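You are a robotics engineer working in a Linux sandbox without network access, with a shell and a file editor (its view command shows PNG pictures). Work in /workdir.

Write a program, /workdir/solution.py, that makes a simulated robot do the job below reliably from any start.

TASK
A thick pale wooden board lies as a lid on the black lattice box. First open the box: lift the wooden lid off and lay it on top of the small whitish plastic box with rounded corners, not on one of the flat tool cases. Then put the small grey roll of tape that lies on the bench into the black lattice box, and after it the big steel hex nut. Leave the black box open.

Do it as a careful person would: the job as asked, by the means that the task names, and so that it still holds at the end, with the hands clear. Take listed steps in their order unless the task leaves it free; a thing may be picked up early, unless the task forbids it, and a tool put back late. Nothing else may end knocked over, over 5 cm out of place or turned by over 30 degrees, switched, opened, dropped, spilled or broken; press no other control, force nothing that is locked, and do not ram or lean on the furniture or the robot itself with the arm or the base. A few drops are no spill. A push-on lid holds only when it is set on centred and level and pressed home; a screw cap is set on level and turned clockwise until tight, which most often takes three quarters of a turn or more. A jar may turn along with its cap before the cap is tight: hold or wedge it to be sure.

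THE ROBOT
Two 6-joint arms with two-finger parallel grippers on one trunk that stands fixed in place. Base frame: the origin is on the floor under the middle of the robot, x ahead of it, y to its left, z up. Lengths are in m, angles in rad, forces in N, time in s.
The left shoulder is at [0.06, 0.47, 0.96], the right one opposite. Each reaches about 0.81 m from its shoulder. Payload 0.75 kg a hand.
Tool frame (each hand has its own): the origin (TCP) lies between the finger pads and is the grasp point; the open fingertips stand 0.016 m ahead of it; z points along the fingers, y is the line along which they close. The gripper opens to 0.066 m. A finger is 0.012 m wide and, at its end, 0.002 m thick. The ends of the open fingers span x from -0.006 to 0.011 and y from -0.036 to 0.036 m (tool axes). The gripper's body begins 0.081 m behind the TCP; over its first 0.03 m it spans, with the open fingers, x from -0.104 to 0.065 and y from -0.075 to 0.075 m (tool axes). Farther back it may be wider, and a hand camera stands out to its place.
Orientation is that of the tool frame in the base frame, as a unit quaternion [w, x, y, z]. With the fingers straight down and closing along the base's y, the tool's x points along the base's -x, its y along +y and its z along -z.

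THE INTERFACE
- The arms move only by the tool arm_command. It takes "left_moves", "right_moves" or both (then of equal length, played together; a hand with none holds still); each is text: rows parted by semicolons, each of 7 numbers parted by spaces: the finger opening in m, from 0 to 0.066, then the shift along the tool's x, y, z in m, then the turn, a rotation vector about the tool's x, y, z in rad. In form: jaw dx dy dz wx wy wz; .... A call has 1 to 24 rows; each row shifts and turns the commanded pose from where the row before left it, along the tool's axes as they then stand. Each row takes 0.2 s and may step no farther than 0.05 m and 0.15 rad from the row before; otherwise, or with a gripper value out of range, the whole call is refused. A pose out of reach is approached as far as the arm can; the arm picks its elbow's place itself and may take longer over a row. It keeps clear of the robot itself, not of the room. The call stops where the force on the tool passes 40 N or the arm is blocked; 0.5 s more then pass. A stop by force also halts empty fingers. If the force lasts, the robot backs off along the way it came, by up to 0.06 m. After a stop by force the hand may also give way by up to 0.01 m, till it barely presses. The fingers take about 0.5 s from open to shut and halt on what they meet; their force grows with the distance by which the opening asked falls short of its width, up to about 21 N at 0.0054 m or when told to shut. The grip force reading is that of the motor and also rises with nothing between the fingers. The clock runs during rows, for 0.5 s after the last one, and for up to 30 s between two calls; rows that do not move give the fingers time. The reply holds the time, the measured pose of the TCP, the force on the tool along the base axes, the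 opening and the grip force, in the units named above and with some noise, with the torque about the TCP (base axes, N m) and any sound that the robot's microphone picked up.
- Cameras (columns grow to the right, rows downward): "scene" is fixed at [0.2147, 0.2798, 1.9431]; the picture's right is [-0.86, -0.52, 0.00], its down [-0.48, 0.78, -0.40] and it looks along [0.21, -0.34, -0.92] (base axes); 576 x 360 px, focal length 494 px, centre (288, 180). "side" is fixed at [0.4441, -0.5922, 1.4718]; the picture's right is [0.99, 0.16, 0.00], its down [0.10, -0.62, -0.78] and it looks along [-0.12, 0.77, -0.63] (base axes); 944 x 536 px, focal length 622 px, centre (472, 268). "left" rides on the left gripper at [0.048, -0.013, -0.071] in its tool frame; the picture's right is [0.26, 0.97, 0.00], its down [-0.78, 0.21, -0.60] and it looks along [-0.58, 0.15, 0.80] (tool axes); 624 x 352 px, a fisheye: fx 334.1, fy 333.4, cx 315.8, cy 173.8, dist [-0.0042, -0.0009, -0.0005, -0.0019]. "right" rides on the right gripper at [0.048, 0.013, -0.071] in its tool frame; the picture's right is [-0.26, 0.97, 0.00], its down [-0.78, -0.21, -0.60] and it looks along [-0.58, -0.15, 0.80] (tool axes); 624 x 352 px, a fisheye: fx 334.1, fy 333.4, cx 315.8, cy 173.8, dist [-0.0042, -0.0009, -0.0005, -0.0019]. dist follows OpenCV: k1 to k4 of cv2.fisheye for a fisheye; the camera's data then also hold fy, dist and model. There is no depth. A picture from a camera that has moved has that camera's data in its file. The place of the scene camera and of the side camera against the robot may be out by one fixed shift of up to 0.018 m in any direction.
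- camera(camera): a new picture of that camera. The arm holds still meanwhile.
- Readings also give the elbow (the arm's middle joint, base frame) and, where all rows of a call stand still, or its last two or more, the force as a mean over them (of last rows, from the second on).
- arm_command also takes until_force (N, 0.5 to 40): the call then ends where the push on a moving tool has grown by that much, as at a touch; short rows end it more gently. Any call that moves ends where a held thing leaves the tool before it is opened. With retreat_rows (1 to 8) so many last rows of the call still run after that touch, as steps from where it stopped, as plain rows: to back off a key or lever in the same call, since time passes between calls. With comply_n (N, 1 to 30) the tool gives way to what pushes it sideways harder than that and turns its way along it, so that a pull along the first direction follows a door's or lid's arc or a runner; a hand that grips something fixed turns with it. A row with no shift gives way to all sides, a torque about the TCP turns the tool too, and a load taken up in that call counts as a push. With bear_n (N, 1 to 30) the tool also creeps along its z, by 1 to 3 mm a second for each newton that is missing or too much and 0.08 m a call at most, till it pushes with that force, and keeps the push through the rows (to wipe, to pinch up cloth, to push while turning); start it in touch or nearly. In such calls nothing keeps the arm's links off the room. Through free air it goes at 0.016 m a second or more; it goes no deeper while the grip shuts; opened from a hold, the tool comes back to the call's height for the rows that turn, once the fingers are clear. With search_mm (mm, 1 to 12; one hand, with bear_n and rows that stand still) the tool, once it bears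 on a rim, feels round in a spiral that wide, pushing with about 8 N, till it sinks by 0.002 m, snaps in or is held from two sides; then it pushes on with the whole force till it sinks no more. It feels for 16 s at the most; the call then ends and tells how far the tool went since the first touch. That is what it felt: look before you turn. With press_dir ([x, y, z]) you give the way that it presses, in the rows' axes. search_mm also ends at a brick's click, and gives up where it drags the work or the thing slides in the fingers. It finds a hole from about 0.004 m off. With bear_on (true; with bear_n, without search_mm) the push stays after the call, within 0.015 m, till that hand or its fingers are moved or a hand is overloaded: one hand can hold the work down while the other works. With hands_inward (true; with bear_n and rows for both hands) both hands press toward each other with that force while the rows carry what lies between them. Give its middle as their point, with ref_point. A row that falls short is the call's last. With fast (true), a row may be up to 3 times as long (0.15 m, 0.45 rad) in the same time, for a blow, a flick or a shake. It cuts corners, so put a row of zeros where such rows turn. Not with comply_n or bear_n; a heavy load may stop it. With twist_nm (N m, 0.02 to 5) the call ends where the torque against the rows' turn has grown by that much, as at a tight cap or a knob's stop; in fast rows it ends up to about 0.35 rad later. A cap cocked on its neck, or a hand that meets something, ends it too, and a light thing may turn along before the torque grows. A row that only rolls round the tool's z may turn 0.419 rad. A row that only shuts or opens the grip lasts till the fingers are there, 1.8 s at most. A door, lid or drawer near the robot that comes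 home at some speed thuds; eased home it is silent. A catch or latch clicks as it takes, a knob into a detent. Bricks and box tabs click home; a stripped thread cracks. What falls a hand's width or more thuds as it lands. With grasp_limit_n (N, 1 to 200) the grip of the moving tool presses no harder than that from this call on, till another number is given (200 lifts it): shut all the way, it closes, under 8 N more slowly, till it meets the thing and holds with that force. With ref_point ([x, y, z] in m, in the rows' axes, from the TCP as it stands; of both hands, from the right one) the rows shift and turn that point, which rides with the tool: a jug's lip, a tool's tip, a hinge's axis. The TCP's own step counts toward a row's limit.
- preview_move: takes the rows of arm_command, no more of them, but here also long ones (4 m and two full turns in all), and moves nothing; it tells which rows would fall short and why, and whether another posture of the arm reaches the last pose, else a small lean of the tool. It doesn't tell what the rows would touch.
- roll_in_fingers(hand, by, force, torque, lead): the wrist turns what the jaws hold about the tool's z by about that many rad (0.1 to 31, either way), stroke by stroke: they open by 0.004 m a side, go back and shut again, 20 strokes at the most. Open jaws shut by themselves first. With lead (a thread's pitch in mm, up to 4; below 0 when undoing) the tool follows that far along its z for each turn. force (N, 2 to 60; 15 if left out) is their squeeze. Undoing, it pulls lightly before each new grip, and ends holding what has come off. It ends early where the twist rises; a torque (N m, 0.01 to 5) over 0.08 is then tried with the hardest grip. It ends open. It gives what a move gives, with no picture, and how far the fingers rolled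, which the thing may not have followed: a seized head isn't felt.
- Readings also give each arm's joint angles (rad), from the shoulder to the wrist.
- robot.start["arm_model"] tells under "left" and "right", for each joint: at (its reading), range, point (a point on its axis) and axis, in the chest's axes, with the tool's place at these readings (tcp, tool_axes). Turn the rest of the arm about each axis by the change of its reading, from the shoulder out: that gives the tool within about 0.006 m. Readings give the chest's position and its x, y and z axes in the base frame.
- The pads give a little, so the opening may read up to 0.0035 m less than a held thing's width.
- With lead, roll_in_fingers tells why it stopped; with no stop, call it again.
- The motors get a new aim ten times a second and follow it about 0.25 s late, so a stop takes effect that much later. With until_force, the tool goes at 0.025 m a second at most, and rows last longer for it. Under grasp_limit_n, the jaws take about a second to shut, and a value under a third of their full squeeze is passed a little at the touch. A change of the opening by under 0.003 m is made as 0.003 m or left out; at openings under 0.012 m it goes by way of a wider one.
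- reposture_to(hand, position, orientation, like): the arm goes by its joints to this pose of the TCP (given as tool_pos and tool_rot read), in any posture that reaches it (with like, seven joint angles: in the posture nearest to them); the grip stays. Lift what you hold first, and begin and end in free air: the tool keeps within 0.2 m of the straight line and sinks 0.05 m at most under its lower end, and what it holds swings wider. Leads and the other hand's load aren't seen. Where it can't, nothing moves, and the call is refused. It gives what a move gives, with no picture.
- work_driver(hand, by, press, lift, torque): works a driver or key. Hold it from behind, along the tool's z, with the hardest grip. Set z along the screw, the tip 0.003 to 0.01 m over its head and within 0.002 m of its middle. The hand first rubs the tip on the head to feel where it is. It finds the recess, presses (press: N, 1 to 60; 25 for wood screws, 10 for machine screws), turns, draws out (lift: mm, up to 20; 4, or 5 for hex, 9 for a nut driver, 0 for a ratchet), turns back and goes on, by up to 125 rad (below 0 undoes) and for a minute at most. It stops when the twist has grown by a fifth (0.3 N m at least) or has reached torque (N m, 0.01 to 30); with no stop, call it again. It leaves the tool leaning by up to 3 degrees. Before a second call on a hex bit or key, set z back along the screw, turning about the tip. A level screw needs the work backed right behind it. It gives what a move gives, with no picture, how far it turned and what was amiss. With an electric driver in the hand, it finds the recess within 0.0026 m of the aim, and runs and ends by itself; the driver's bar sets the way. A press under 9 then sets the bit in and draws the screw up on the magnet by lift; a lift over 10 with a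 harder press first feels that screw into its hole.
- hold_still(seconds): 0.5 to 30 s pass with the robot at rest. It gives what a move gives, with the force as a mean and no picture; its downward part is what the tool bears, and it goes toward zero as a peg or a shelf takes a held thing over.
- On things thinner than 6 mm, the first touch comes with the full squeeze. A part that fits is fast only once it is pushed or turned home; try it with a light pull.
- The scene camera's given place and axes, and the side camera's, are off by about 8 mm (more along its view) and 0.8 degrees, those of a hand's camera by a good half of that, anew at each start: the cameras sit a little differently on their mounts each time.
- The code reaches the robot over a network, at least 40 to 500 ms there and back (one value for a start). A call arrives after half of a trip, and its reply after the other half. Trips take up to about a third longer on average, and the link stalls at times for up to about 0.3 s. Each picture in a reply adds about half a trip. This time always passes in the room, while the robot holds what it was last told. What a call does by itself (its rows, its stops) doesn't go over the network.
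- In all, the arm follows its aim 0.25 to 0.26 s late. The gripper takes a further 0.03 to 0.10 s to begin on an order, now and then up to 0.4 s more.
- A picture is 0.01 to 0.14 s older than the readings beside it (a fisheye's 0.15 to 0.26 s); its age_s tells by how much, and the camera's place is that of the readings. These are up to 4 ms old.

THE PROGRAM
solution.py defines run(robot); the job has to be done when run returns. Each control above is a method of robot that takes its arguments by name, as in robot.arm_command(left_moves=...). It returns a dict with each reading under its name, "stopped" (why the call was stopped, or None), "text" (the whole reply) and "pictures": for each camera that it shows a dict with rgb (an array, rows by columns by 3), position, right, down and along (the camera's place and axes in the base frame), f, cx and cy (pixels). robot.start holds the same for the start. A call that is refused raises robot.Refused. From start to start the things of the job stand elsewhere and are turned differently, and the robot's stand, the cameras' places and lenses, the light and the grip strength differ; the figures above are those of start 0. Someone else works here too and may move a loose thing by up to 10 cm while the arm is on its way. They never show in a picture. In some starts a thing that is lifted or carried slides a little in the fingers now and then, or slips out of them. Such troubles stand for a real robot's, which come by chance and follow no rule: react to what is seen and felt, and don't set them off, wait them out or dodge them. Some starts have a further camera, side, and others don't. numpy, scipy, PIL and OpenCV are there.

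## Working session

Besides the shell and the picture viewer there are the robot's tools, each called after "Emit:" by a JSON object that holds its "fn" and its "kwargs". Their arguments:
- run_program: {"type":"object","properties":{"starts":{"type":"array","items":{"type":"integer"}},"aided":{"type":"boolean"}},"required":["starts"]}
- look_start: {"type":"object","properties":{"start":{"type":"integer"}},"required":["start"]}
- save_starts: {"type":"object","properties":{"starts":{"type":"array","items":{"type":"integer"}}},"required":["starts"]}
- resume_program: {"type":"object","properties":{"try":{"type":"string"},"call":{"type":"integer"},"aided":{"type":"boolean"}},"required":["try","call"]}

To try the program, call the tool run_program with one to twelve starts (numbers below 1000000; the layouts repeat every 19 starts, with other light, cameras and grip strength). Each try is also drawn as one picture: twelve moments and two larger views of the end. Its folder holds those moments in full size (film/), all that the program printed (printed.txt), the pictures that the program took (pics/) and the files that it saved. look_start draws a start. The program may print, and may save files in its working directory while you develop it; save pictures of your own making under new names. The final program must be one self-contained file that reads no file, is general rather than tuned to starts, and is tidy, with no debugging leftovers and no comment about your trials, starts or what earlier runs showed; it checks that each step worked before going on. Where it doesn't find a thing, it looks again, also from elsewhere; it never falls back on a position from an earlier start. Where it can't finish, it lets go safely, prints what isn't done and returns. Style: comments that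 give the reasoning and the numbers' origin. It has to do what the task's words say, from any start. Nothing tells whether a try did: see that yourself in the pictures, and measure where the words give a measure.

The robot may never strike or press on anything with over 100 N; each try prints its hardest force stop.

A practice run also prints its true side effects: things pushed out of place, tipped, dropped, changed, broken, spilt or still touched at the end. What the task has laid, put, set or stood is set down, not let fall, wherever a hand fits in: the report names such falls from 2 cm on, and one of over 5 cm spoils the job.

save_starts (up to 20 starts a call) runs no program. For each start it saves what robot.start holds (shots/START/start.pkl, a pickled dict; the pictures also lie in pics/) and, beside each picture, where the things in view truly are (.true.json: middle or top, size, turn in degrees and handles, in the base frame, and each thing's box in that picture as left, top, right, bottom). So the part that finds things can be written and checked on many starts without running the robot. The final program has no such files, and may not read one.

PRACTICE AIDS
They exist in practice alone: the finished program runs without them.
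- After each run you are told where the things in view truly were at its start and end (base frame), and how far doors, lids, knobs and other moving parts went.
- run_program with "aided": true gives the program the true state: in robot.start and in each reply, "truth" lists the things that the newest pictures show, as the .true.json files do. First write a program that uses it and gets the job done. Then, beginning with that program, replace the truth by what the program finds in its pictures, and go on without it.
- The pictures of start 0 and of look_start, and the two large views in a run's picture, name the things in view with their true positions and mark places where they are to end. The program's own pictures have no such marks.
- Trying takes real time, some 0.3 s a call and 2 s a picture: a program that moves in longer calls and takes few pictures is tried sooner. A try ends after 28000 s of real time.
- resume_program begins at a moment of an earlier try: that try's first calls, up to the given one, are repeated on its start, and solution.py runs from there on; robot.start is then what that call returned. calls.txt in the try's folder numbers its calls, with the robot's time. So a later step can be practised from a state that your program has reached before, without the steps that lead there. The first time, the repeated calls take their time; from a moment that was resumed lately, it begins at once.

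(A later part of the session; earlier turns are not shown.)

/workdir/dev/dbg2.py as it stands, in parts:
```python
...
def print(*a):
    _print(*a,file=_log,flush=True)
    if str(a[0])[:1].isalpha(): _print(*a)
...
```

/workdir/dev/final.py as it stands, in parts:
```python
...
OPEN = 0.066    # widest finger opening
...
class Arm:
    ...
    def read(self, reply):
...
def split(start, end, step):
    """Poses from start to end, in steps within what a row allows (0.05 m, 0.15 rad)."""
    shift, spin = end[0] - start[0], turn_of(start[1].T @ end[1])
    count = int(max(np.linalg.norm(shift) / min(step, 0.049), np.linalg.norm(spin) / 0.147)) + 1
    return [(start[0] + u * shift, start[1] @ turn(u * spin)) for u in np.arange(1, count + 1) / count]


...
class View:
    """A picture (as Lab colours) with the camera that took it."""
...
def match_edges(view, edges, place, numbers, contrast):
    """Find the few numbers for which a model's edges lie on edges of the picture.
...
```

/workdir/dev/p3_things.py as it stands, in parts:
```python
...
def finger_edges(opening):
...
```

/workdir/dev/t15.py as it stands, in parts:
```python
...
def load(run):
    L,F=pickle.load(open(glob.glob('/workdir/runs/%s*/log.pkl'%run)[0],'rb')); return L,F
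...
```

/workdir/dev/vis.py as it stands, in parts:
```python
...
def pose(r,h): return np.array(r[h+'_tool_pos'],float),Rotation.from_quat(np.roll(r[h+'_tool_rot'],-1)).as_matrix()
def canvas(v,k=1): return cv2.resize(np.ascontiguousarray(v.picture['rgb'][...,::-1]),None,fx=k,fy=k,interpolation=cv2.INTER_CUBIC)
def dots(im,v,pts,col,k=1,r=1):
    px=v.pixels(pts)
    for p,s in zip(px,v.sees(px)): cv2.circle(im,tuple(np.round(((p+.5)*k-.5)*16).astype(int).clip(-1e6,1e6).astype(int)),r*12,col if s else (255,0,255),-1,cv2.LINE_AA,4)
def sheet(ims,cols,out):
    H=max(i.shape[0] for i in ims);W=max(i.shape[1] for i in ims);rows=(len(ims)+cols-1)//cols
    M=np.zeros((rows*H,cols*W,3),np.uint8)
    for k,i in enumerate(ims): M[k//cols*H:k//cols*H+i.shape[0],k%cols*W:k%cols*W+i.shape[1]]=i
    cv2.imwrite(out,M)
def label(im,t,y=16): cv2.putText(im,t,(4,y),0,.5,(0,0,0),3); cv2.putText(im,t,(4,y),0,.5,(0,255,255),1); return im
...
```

View /workdir/dev/m1.png

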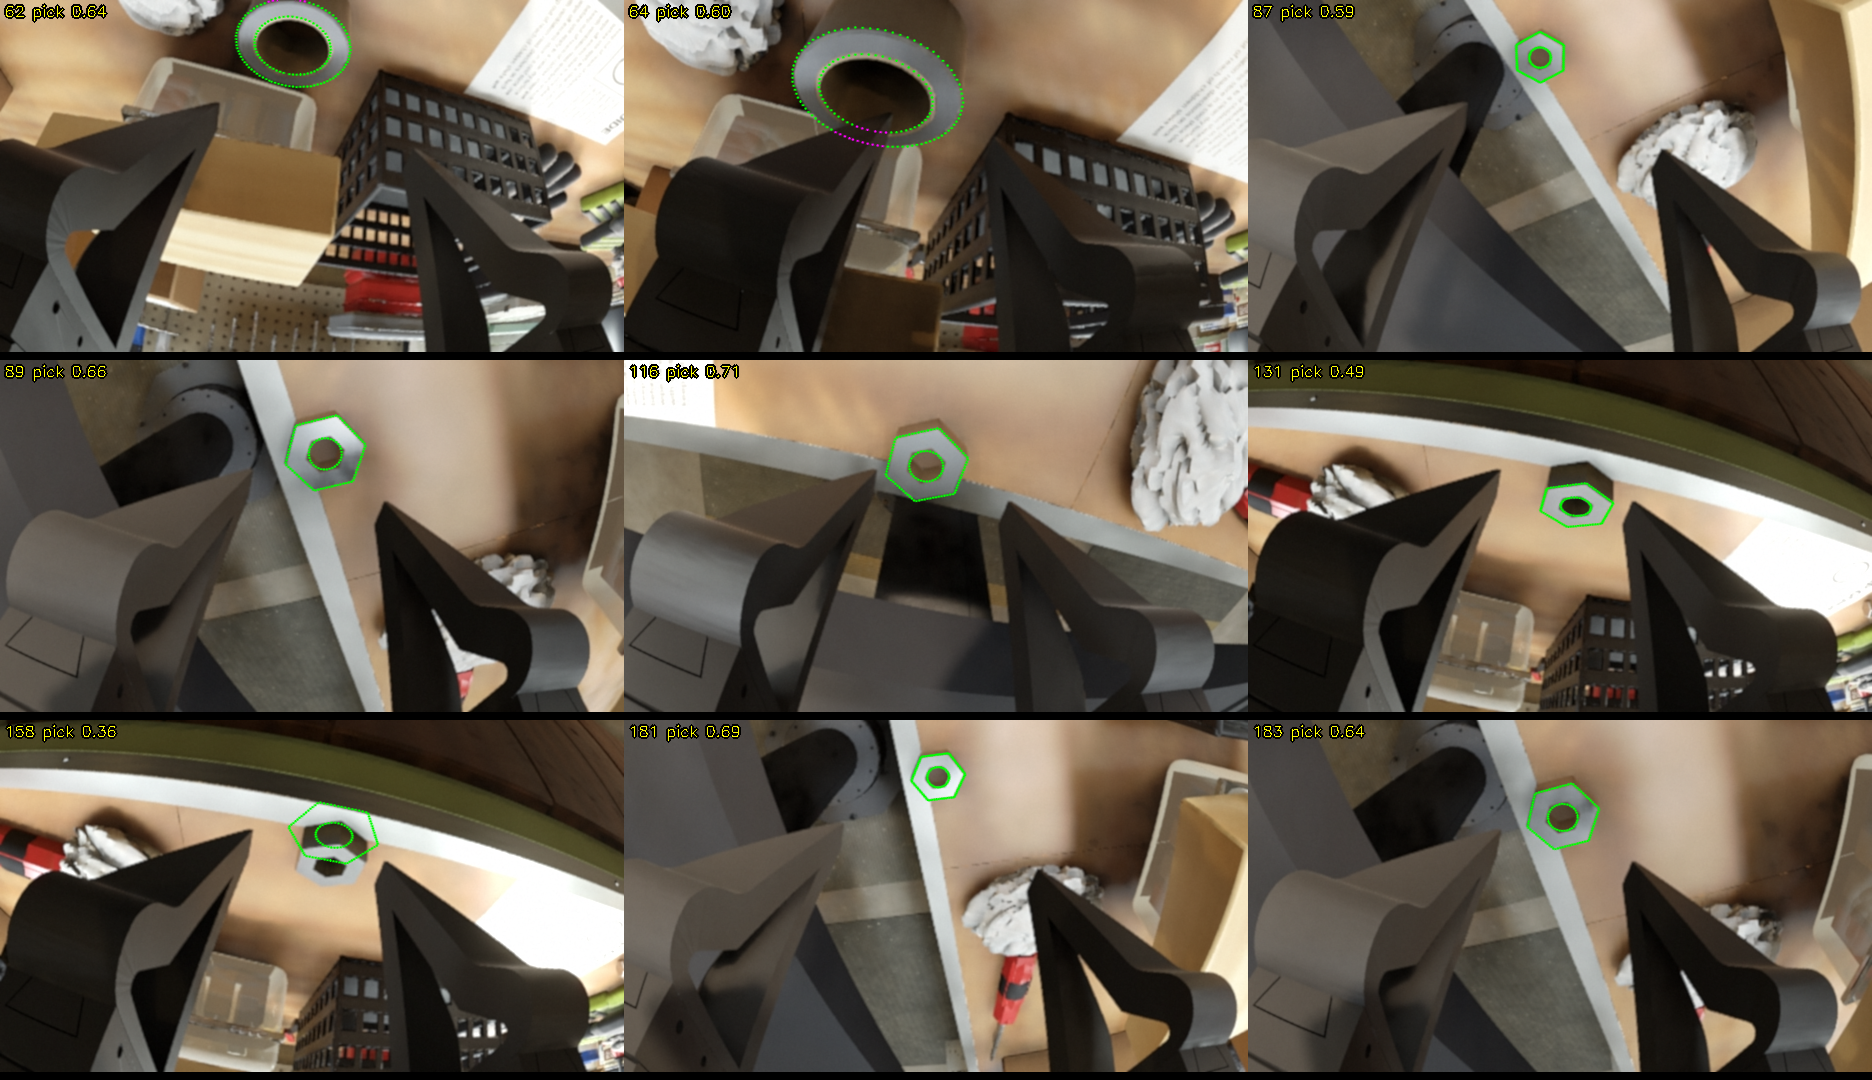

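```bash
cd /workdir; for d in runs/028* runs/029* runs/030*; do echo -n "$(basename $d): "; grep -A1 'left pick' $d/log.txt | grep locate | sed 's/.*) \([a-z]*\) \[.*score \([0-9.]*\).*true err \[ *\([-0-9]*\) *\([-0-9]*\) *\([-0-9]*\)\].*/\1 \5 (\2)/' | tr '\n' ' '; echo; done
```

```text
028_start15: tape 6 (0.73) tape 5 (0.63) nut 7 (0.80) nut 5 (0.82) 
028_start16: tape 4 (0.73) tape 3 (0.63) nut 6 (0.78) nut 4 (0.83) 
028_start2: tape -3 (0.69) tape -3 (0.57) nut 0 (0.66) nut 0 (0.72) 
028_start4: tape 3 (0.64) tape 2 (0.53) nut 5 (0.77) nut 3 (0.81) 
029_start1: tape 3 (0.72) tape 3 (0.59) nut 5 (0.76) nut 1 (0.80) 
029_start11: tape 1 (0.70) tape 1 (0.60) tape 3 (0.70) tape 1 (0.62) tape 2 (0.70) tape 1 (0.64) tape 1 (0.73) tape 1 (0.66) nut 3 (0.80) nut 0 (0.75) 
029_start3: tape 0 (0.69) tape -1 (0.60) nut 3 (0.72) nut 4 (0.80) 
029_start5: tape 2 (0.66) tape 2 (0.60) nut 2 (0.78) nut 0 (0.81) 
029_start8: tape 5 (0.63) tape 4 (0.48) tape 5 (0.65) tape 4 (0.58) nut 8 (0.73) nut 4 (0.53) 
029_start9: tape 5 (0.69) tape 5 (0.57) tape 5 (0.63) tape 5 (0.53) tape 5 (0.55) tape 5 (0.46) 
030_start1: 
030_start11: tape 2 (0.73) tape 0 (0.63) nut 0 (0.79) nut -1 (0.74) 
030_start12: tape 3 (0.71) tape 1 (0.65) nut 6 (0.80) nut 5 (0.82) 
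030_start13: tape 1 (0.60) tape 2 (0.47) nut 6 (0.68) nut 4 (0.73) 
030_start14: tape 2 (0.62) tape -1 (0.53) nut 4 (0.72) nut 3 (0.74) 
030_start17: tape 5 (0.71) tape 4 (0.57) nut 5 (0.80) nut 4 (0.79) 
030_start18: tape 0 (0.71) tape -1 (0.61) nut 3 (0.79) nut 0 (0.79) 
030_start6: tape 1 (0.63) tape 0 (0.52) nut 5 (0.78) nut 3 (0.66) 
030_start7: tape 6 (0.65) tape 5 (0.56) nut 3 (0.74) nut 1 (0.76) 
030_start9: tape -7 (0.64) tape -8 (0.60) nut -12 (0.59) nut -14 (0.66) nut -11 (0.58) nut -14 (0.66) nut -12 (0.58) nut -12 (0.71) nut -12 (0.58) nut -9 (0.49) nut -11 (0.59) nut -14 (0.67) nut -13 (0.59) nut -3 (0.36) nut 4 (0.69) nut 5 (0.64) 
```

```bash
cd /workdir/dev; cat > t23.py <<'EOF'
exec(open('/workdir/dev/vis.py').read())
def mounts(d):
    L,F=pickle.load(open(d+'/log.pkl','rb')); out=[]; last=L[0][2]
    for i,(n,kw,r) in enumerate(L):
        if 'left_tool_pos' in r: last=r
        if (i==0 or (n=='camera' and kw['camera']=='left')) and last['left_opening']>OPEN-.002:
            v=View(r['pictures']['left']); p,R=pose(last,'left')
            nn,_,sc,_=match_edges(v,lambda e:finger_edges(last['left_opening']),lambda n:(p+R@n*.004,R),np.zeros(3),dark_inside)
            out.append((i,nn*4,sc))
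    return out
for d in sorted(glob.glob('/workdir/runs/%s*'%sys.argv[1])):
    print(d.split('/')[-1],' '.join('%d:(%.1f %.1f %.1f|%.2f)'%(i,*n,s) for i,n,s in mounts(d)))
EOF
python t23.py 030
```

```text
030_start1 0:(0.2 -0.6 3.3|0.72) 6:(-0.4 -1.0 3.3|0.82) 20:(-1.0 -0.3 2.6|0.64) 23:(-1.2 0.1 2.4|0.60) 25:(1.7 -2.7 -3.2|0.54)
030_start11 0:(-5.0 0.2 0.9|0.62) 7:(-5.5 -0.2 0.8|0.74) 22:(-5.5 -0.5 0.5|0.56) 25:(-2.8 -3.4 -5.5|0.57) 27:(-2.7 -3.0 -5.4|0.55) 69:(-7.0 -1.0 0.1|0.75) 88:(-5.3 -0.7 1.0|0.61) 95:(-7.0 -1.1 1.0|0.58) 112:(-5.0 -0.2 0.6|0.64)
030_start12 0:(8.6 -2.3 -0.9|0.60) 6:(7.9 -2.2 -0.8|0.70) 18:(7.2 -1.5 -0.8|0.58) 20:(6.8 -1.3 0.5|0.50) 22:(5.8 -0.3 3.4|0.40) 61:(7.2 -2.1 -0.7|0.70) 84:(8.1 -2.4 -0.2|0.57) 90:(8.4 -2.4 -0.4|0.52) 106:(6.8 -0.5 4.7|0.52)
030_start13 0:(5.4 -2.4 -3.0|0.81) 7:(5.1 -1.5 -3.1|0.68) 20:(5.0 -1.9 -3.9|0.37) 22:(4.8 -0.5 3.0|0.46) 24:(6.4 -1.8 -1.5|0.40) 67:(5.4 -2.5 -3.1|0.71) 83:(5.3 -1.6 -3.0|0.60) 89:(5.5 -1.5 -3.3|0.61) 105:(5.2 -1.4 -2.6|0.61)
030_start14 0:(4.3 -4.5 -6.8|0.55) 7:(3.7 -5.1 -6.9|0.59) 20:(3.3 -4.4 -6.0|0.46) 23:(0.8 -2.3 -1.0|0.47) 25:(0.1 -1.6 2.1|0.45) 71:(4.6 -3.6 -5.6|0.60) 88:(2.5 -3.0 -1.2|0.55) 95:(1.5 -2.9 -1.0|0.46) 113:(2.1 -2.8 -0.1|0.52)
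030_start17 0:(3.9 -0.3 7.1|0.77) 7:(3.8 -0.6 7.0|0.78) 20:(4.8 -3.2 -0.6|0.52) 22:(5.1 -3.1 -0.4|0.56) 25:(4.7 -2.8 -0.2|0.51) 73:(2.3 -0.4 6.8|0.64) 89:(3.7 -0.8 6.9|0.64) 96:(5.0 -3.2 0.3|0.56) 113:(3.7 -1.0 7.3|0.65)
030_start18 0:(-4.9 -1.4 8.3|0.69) 6:(-5.2 -1.2 8.2|0.79) 19:(-1.8 -3.1 2.7|0.62) 21:(-2.2 -3.3 0.7|0.58) 23:(-1.7 -3.2 3.1|0.49) 67:(-4.5 0.7 8.5|0.59) 83:(-5.3 -1.1 8.3|0.64) 89:(-4.4 -1.7 8.5|0.66) 106:(-5.1 -0.1 8.7|0.64)
030_start6 0:(-1.8 1.2 5.7|0.71) 6:(-1.3 1.9 5.9|0.79) 18:(1.8 -1.2 0.8|0.57) 20:(2.4 -1.1 0.6|0.45) 23:(2.4 -1.3 1.3|0.37) 63:(-1.5 1.1 5.9|0.57) 81:(-1.6 1.5 6.2|0.62) 87:(-1.3 0.5 5.7|0.78) 103:(-1.4 1.4 5.9|0.60)
030_start7 0:(2.9 1.8 4.7|0.73) 6:(2.4 1.4 4.9|0.78) 19:(1.3 2.3 3.8|0.59) 22:(3.3 -1.0 -2.6|0.51) 25:(3.4 -0.6 -2.0|0.44) 68:(2.8 2.0 5.6|0.60) 85:(2.4 1.6 4.8|0.64) 93:(2.2 1.5 6.1|0.52) 112:(2.4 1.6 4.6|0.64)
030_start9 0:(-4.8 0.5 -5.6|0.60) 7:(-5.6 1.2 -5.2|0.59) 20:(-5.5 -4.1 -1.8|0.42) 23:(-10.1 -0.3 4.3|0.49) 25:(0.2 6.6 -6.2|0.24) 62:(-6.7 3.1 3.0|0.52) 78:(-5.3 1.1 -5.5|0.49) 87:(-7.4 -0.9 2.5|0.50) 100:(-7.5 -0.6 3.4|0.49) 114:(-7.8 -0.5 3.5|0.50) 127:(-7.3 -0.7 3.1|0.50) 142:(-7.8 -0.7 3.2|0.49) 155:(-7.1 -1.1 3.7|0.50) 164:(-5.7 0.7 -5.5|0.50) 166:(-5.4 0.8 -5.8|0.50) 168:(-5.6 0.9 -5.3|0.54) 176:(-12.6 2.3 11.8|0.61) 181:(-6.4 -2.2 0.1|0.45) 198:(-5.4 1.2 -5.8|0.48)
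```

```bash
cd /workdir/dev; cat > t24.py <<'EOF'
exec(open('/workdir/dev/vis.py').read())
d=sys.argv[1]; L,F=pickle.load(open('/workdir/runs/'+d+'/log.pkl','rb')); last=L[0][2]; ims=[]
sols=eval(sys.argv[3])
for i,(n,kw,r) in enumerate(L):
    if 'left_tool_pos' in r: last=r
    if i in eval(sys.argv[2]):
        v=View(r['pictures']['left']); p,R=pose(last,'left'); im=canvas(v,2)
        for s,c in zip(sols,((0,255,0),(0,0,255),(255,255,0))):
            dots(im,v,p+(finger_edges(last['left_opening'])[0]+np.array(s)/1000)@R.T,c,2,2)
        ims.append(label(im[100:,250:1150].copy(),str(i)))
sheet(ims,2,'/workdir/dev/m1.png')
EOF
python t24.py 030_start9 "(0,7,168,176)" "[(-4.8,.5,-5.6),(-12.6,2.3,11.8)]"; cat /workdir/runs/030_start9/pics/000_left.json
```

```text
{"position": [0.2617, 0.1642, 1.1535], "right": [-0.2529, 0.9675, 0.0107], "down": [0.7805, 0.1975, 0.5932], "along": [0.5717, 0.1584, -0.805], "f": 334.1, "cx": 315.8, "cy": 173.8, "fy": 333.4, "dist": [-0.0042, -0.0009, -0.0005, -0.0019], "model": "fisheye", "age_s": 0.225}
```

View /workdir/dev/m1.png

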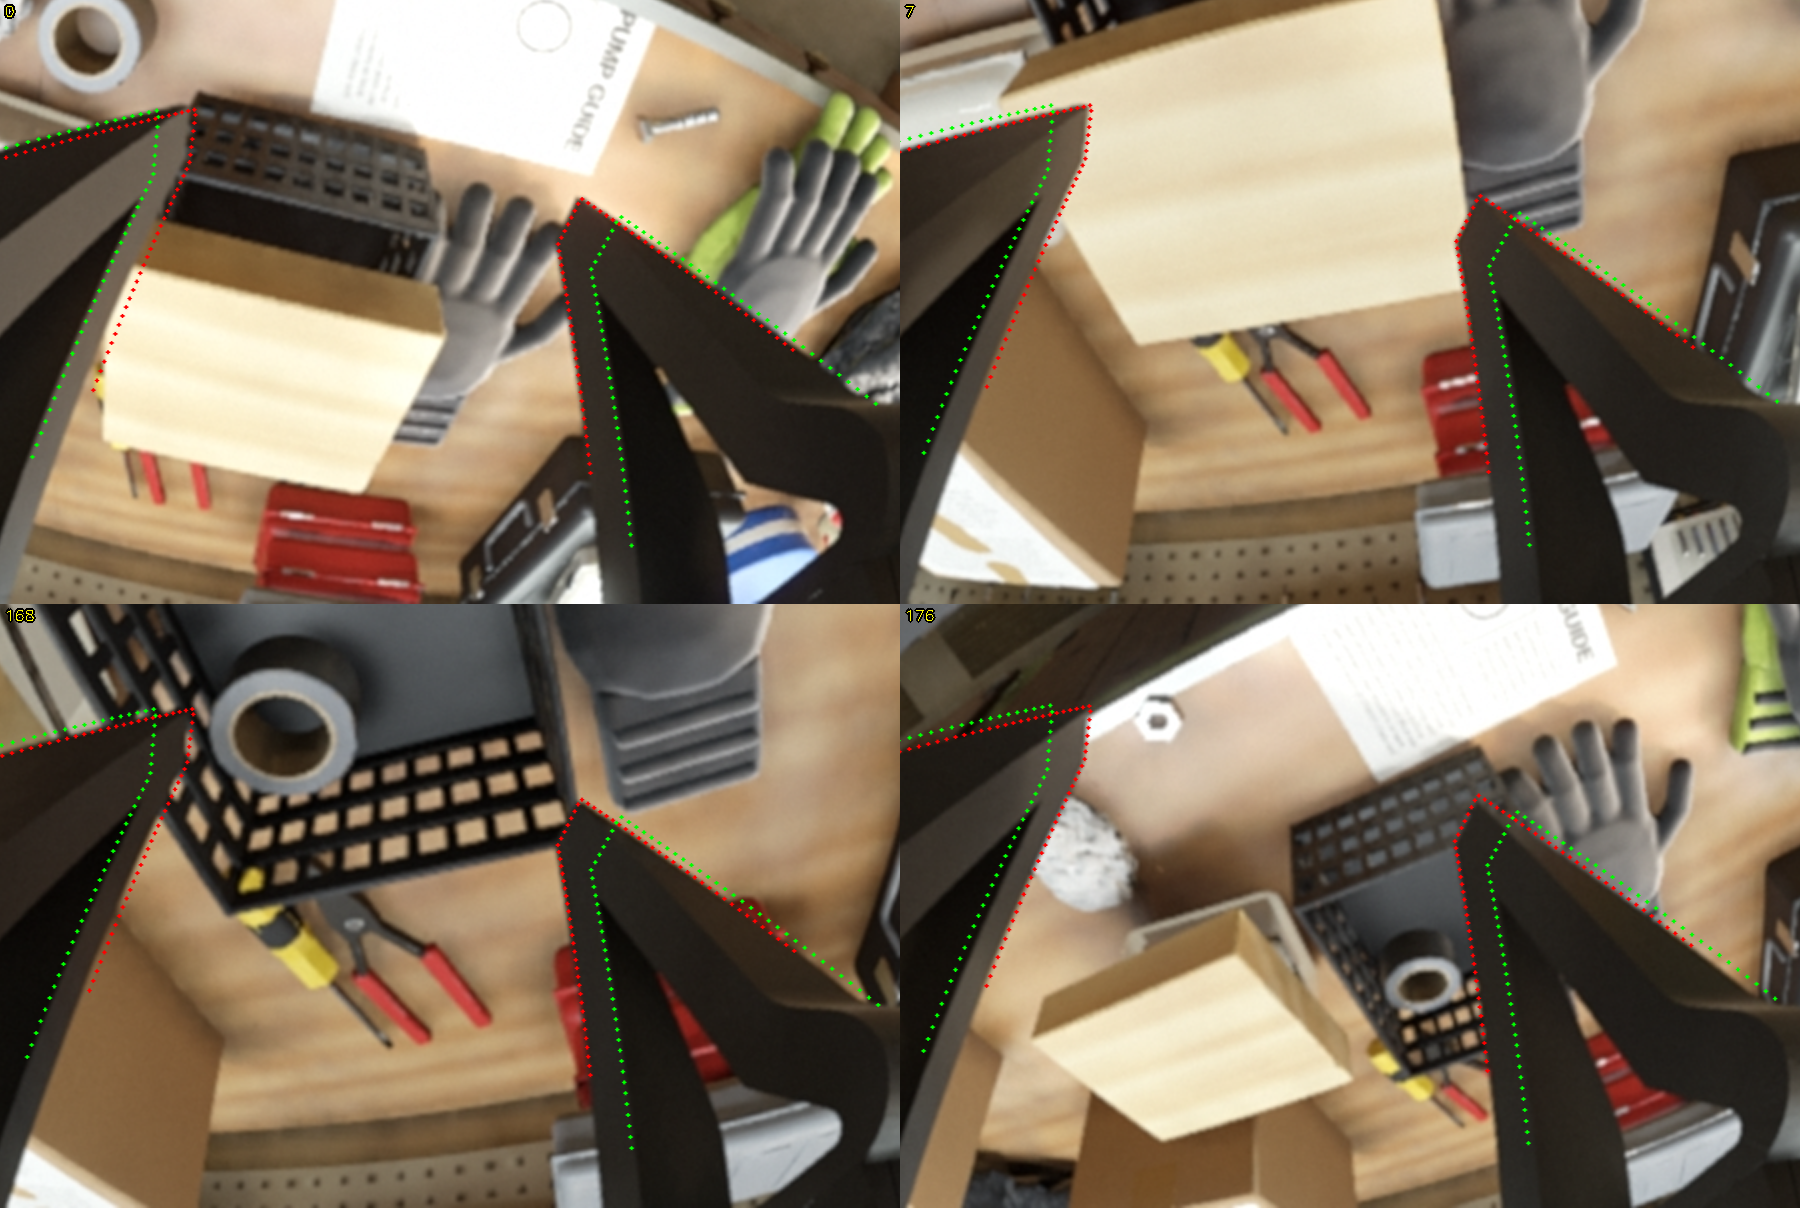

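```bash
cd /workdir/dev; cat > t25.py <<'EOF'
exec(open('/workdir/dev/vis.py').read())
def finger_contrast(inside,outside): return np.maximum(outside[...,0]-np.maximum(inside[...,0],40),0)
def fitm(v,p,R,op):
    D=v.axes*np.array([[.004],[.004],[.008]])
    ms=[match_edges(v,lambda e:finger_edges(op),lambda n:(p+n@D,R),np.array([0,0,g]),finger_contrast) for g in(-2.,-1,0,1,2)]
    nn,_,sc,_=max(ms,key=lambda m:m[2]); return nn@D@R*1e3,sc
if __name__=='__main__':
  ims=[]
  for d in sorted(sum((glob.glob('/workdir/runs/%s*'%a) for a in sys.argv[1:]),[])):
    L,F=pickle.load(open(d+'/log.pkl','rb')); out=[]; last=L[0][2]; best=None
    for i,(n,kw,r) in enumerate(L):
        if 'left_tool_pos' in r: last=r
        if (i==0 or (n=='camera' and kw['camera']=='left')) and last['left_opening']>OPEN-.002:
            v=View(r['pictures']['left']); p,R=pose(last,'left')
            best=v.lab if best is None else np.maximum(best,v.lab); v.lab=best
            out.append((i,*fitm(v,p,R,last['left_opening']))); keep=v,p,R
    print(d.split('/')[-1],' '.join('%d:(%.1f %.1f %.1f|%.2f)'%(i,*n,s) for i,n,s in out[:3]+out[4:5]+out[-1:]))
    v,p,R=keep; im=cv2.cvtColor((v.lab[...,0]*2.55).astype(np.uint8),8); dots(im,v,p+(finger_edges(.066)[0]+out[-1][1]/1000)@R.T,(0,0,255)); ims.append(label(im[40:,130:580].copy(),d[-12:]))
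  sheet(ims,4,'/workdir/dev/m1.png')
EOF
python t25.py 028 029_start[358] 030
```

```text
028_start15 0:(6.5 1.4 -2.7|0.67) 7:(6.8 0.7 -2.8|0.77) 25:(6.7 -0.8 -3.6|0.78) 29:(6.0 -0.5 -3.8|0.78) 124:(7.5 0.8 -3.4|0.78)
028_start16 0:(0.4 5.1 1.2|0.61) 6:(0.4 5.5 1.6|0.76) 18:(1.3 5.2 2.1|0.82) 22:(1.6 5.1 1.7|0.81) 88:(0.3 4.1 1.6|0.81)
028_start2 0:(1.9 -2.3 1.5|0.60) 7:(2.2 -1.9 1.5|0.73) 19:(3.6 -2.2 2.1|0.73) 23:(3.8 -2.3 2.0|0.74) 94:(2.8 -1.5 1.5|0.74)
028_start4 0:(4.1 0.3 0.3|0.65) 6:(4.5 0.0 0.3|0.78) 18:(5.7 -1.7 0.5|0.77) 23:(5.8 -1.2 -0.0|0.77) 86:(3.8 0.0 0.5|0.80)
029_start3 0:(1.8 3.7 7.4|0.57) 6:(1.8 2.4 6.7|0.76) 18:(0.7 2.8 6.1|0.78) 23:(0.5 2.7 6.1|0.79) 108:(1.5 2.5 6.5|0.77)
029_start5 0:(-0.9 -3.2 3.3|0.46) 7:(-1.2 -2.4 2.6|0.72) 21:(-1.3 -2.2 3.1|0.60) 26:(-1.1 -2.5 3.1|0.64) 108:(-0.7 -2.3 1.9|0.65)
029_start8 0:(-0.2 -1.1 5.9|0.53) 7:(-0.1 -2.0 5.9|0.65) 20:(-1.4 -1.8 4.8|0.68) 27:(-1.6 -2.0 4.9|0.67) 121:(0.2 -2.0 5.6|0.73)
030_start1 0:(0.0 -0.6 4.6|0.56) 6:(-0.5 -1.0 3.8|0.79) 20:(-1.1 -0.3 2.8|0.80) 25:(-1.0 -0.0 2.8|0.81) 25:(-1.0 -0.0 2.8|0.81)
030_start11 0:(-5.2 0.1 1.9|0.47) 7:(-5.4 -0.2 1.4|0.70) 22:(-5.7 -0.6 0.7|0.73) 27:(-5.6 -0.3 0.3|0.75) 112:(-4.7 -0.3 0.3|0.80)
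030_start12 0:(8.3 -2.3 -0.1|0.46) 6:(7.8 -2.2 -0.3|0.58) 18:(7.1 -1.6 -0.4|0.67) 22:(6.6 -1.6 -0.3|0.72) 106:(8.1 -2.3 -0.9|0.68)
030_start13 0:(5.5 -2.5 -3.4|0.77) 7:(5.2 -1.6 -3.5|0.79) 20:(5.4 -1.8 -2.9|0.69) 24:(6.2 -1.8 -2.8|0.68) 105:(5.6 -1.6 -4.1|0.70)
030_start14 0:(7.2 -2.7 -13.7|0.58) 7:(3.5 -5.0 -6.3|0.56) 20:(2.9 -4.8 -7.3|0.59) 25:(2.5 -4.6 -7.3|0.59) 113:(3.6 -5.1 -6.2|0.58)
030_start17 0:(3.6 -0.4 8.8|0.65) 7:(3.7 -0.7 7.7|0.79) 20:(2.2 -0.3 7.0|0.79) 25:(1.9 0.2 7.7|0.79) 113:(3.7 -1.0 7.5|0.79)
030_start18 0:(-5.1 -1.3 9.6|0.51) 6:(-5.6 -1.1 9.7|0.74) 19:(-4.9 -0.3 10.3|0.76) 23:(-4.6 -0.5 10.5|0.80) 106:(-5.0 -0.1 9.1|0.79)
030_start6 0:(-1.9 1.3 6.7|0.62) 6:(-1.5 1.9 6.8|0.76) 18:(-0.8 1.4 7.3|0.81) 23:(-0.2 1.4 7.5|0.82) 103:(-1.2 1.4 5.6|0.84)
030_start7 0:(2.9 1.7 5.0|0.63) 6:(2.2 1.3 5.3|0.79) 19:(1.2 2.3 4.2|0.80) 25:(0.9 2.4 4.7|0.77) 112:(2.4 1.7 5.0|0.80)
030_start9 0:(-11.8 1.2 13.4|0.52) 7:(-12.6 2.0 13.2|0.77) 20:(-13.2 2.6 13.8|0.79) 25:(-12.8 2.6 14.0|0.68) 198:(-12.1 2.0 12.2|0.72)
```

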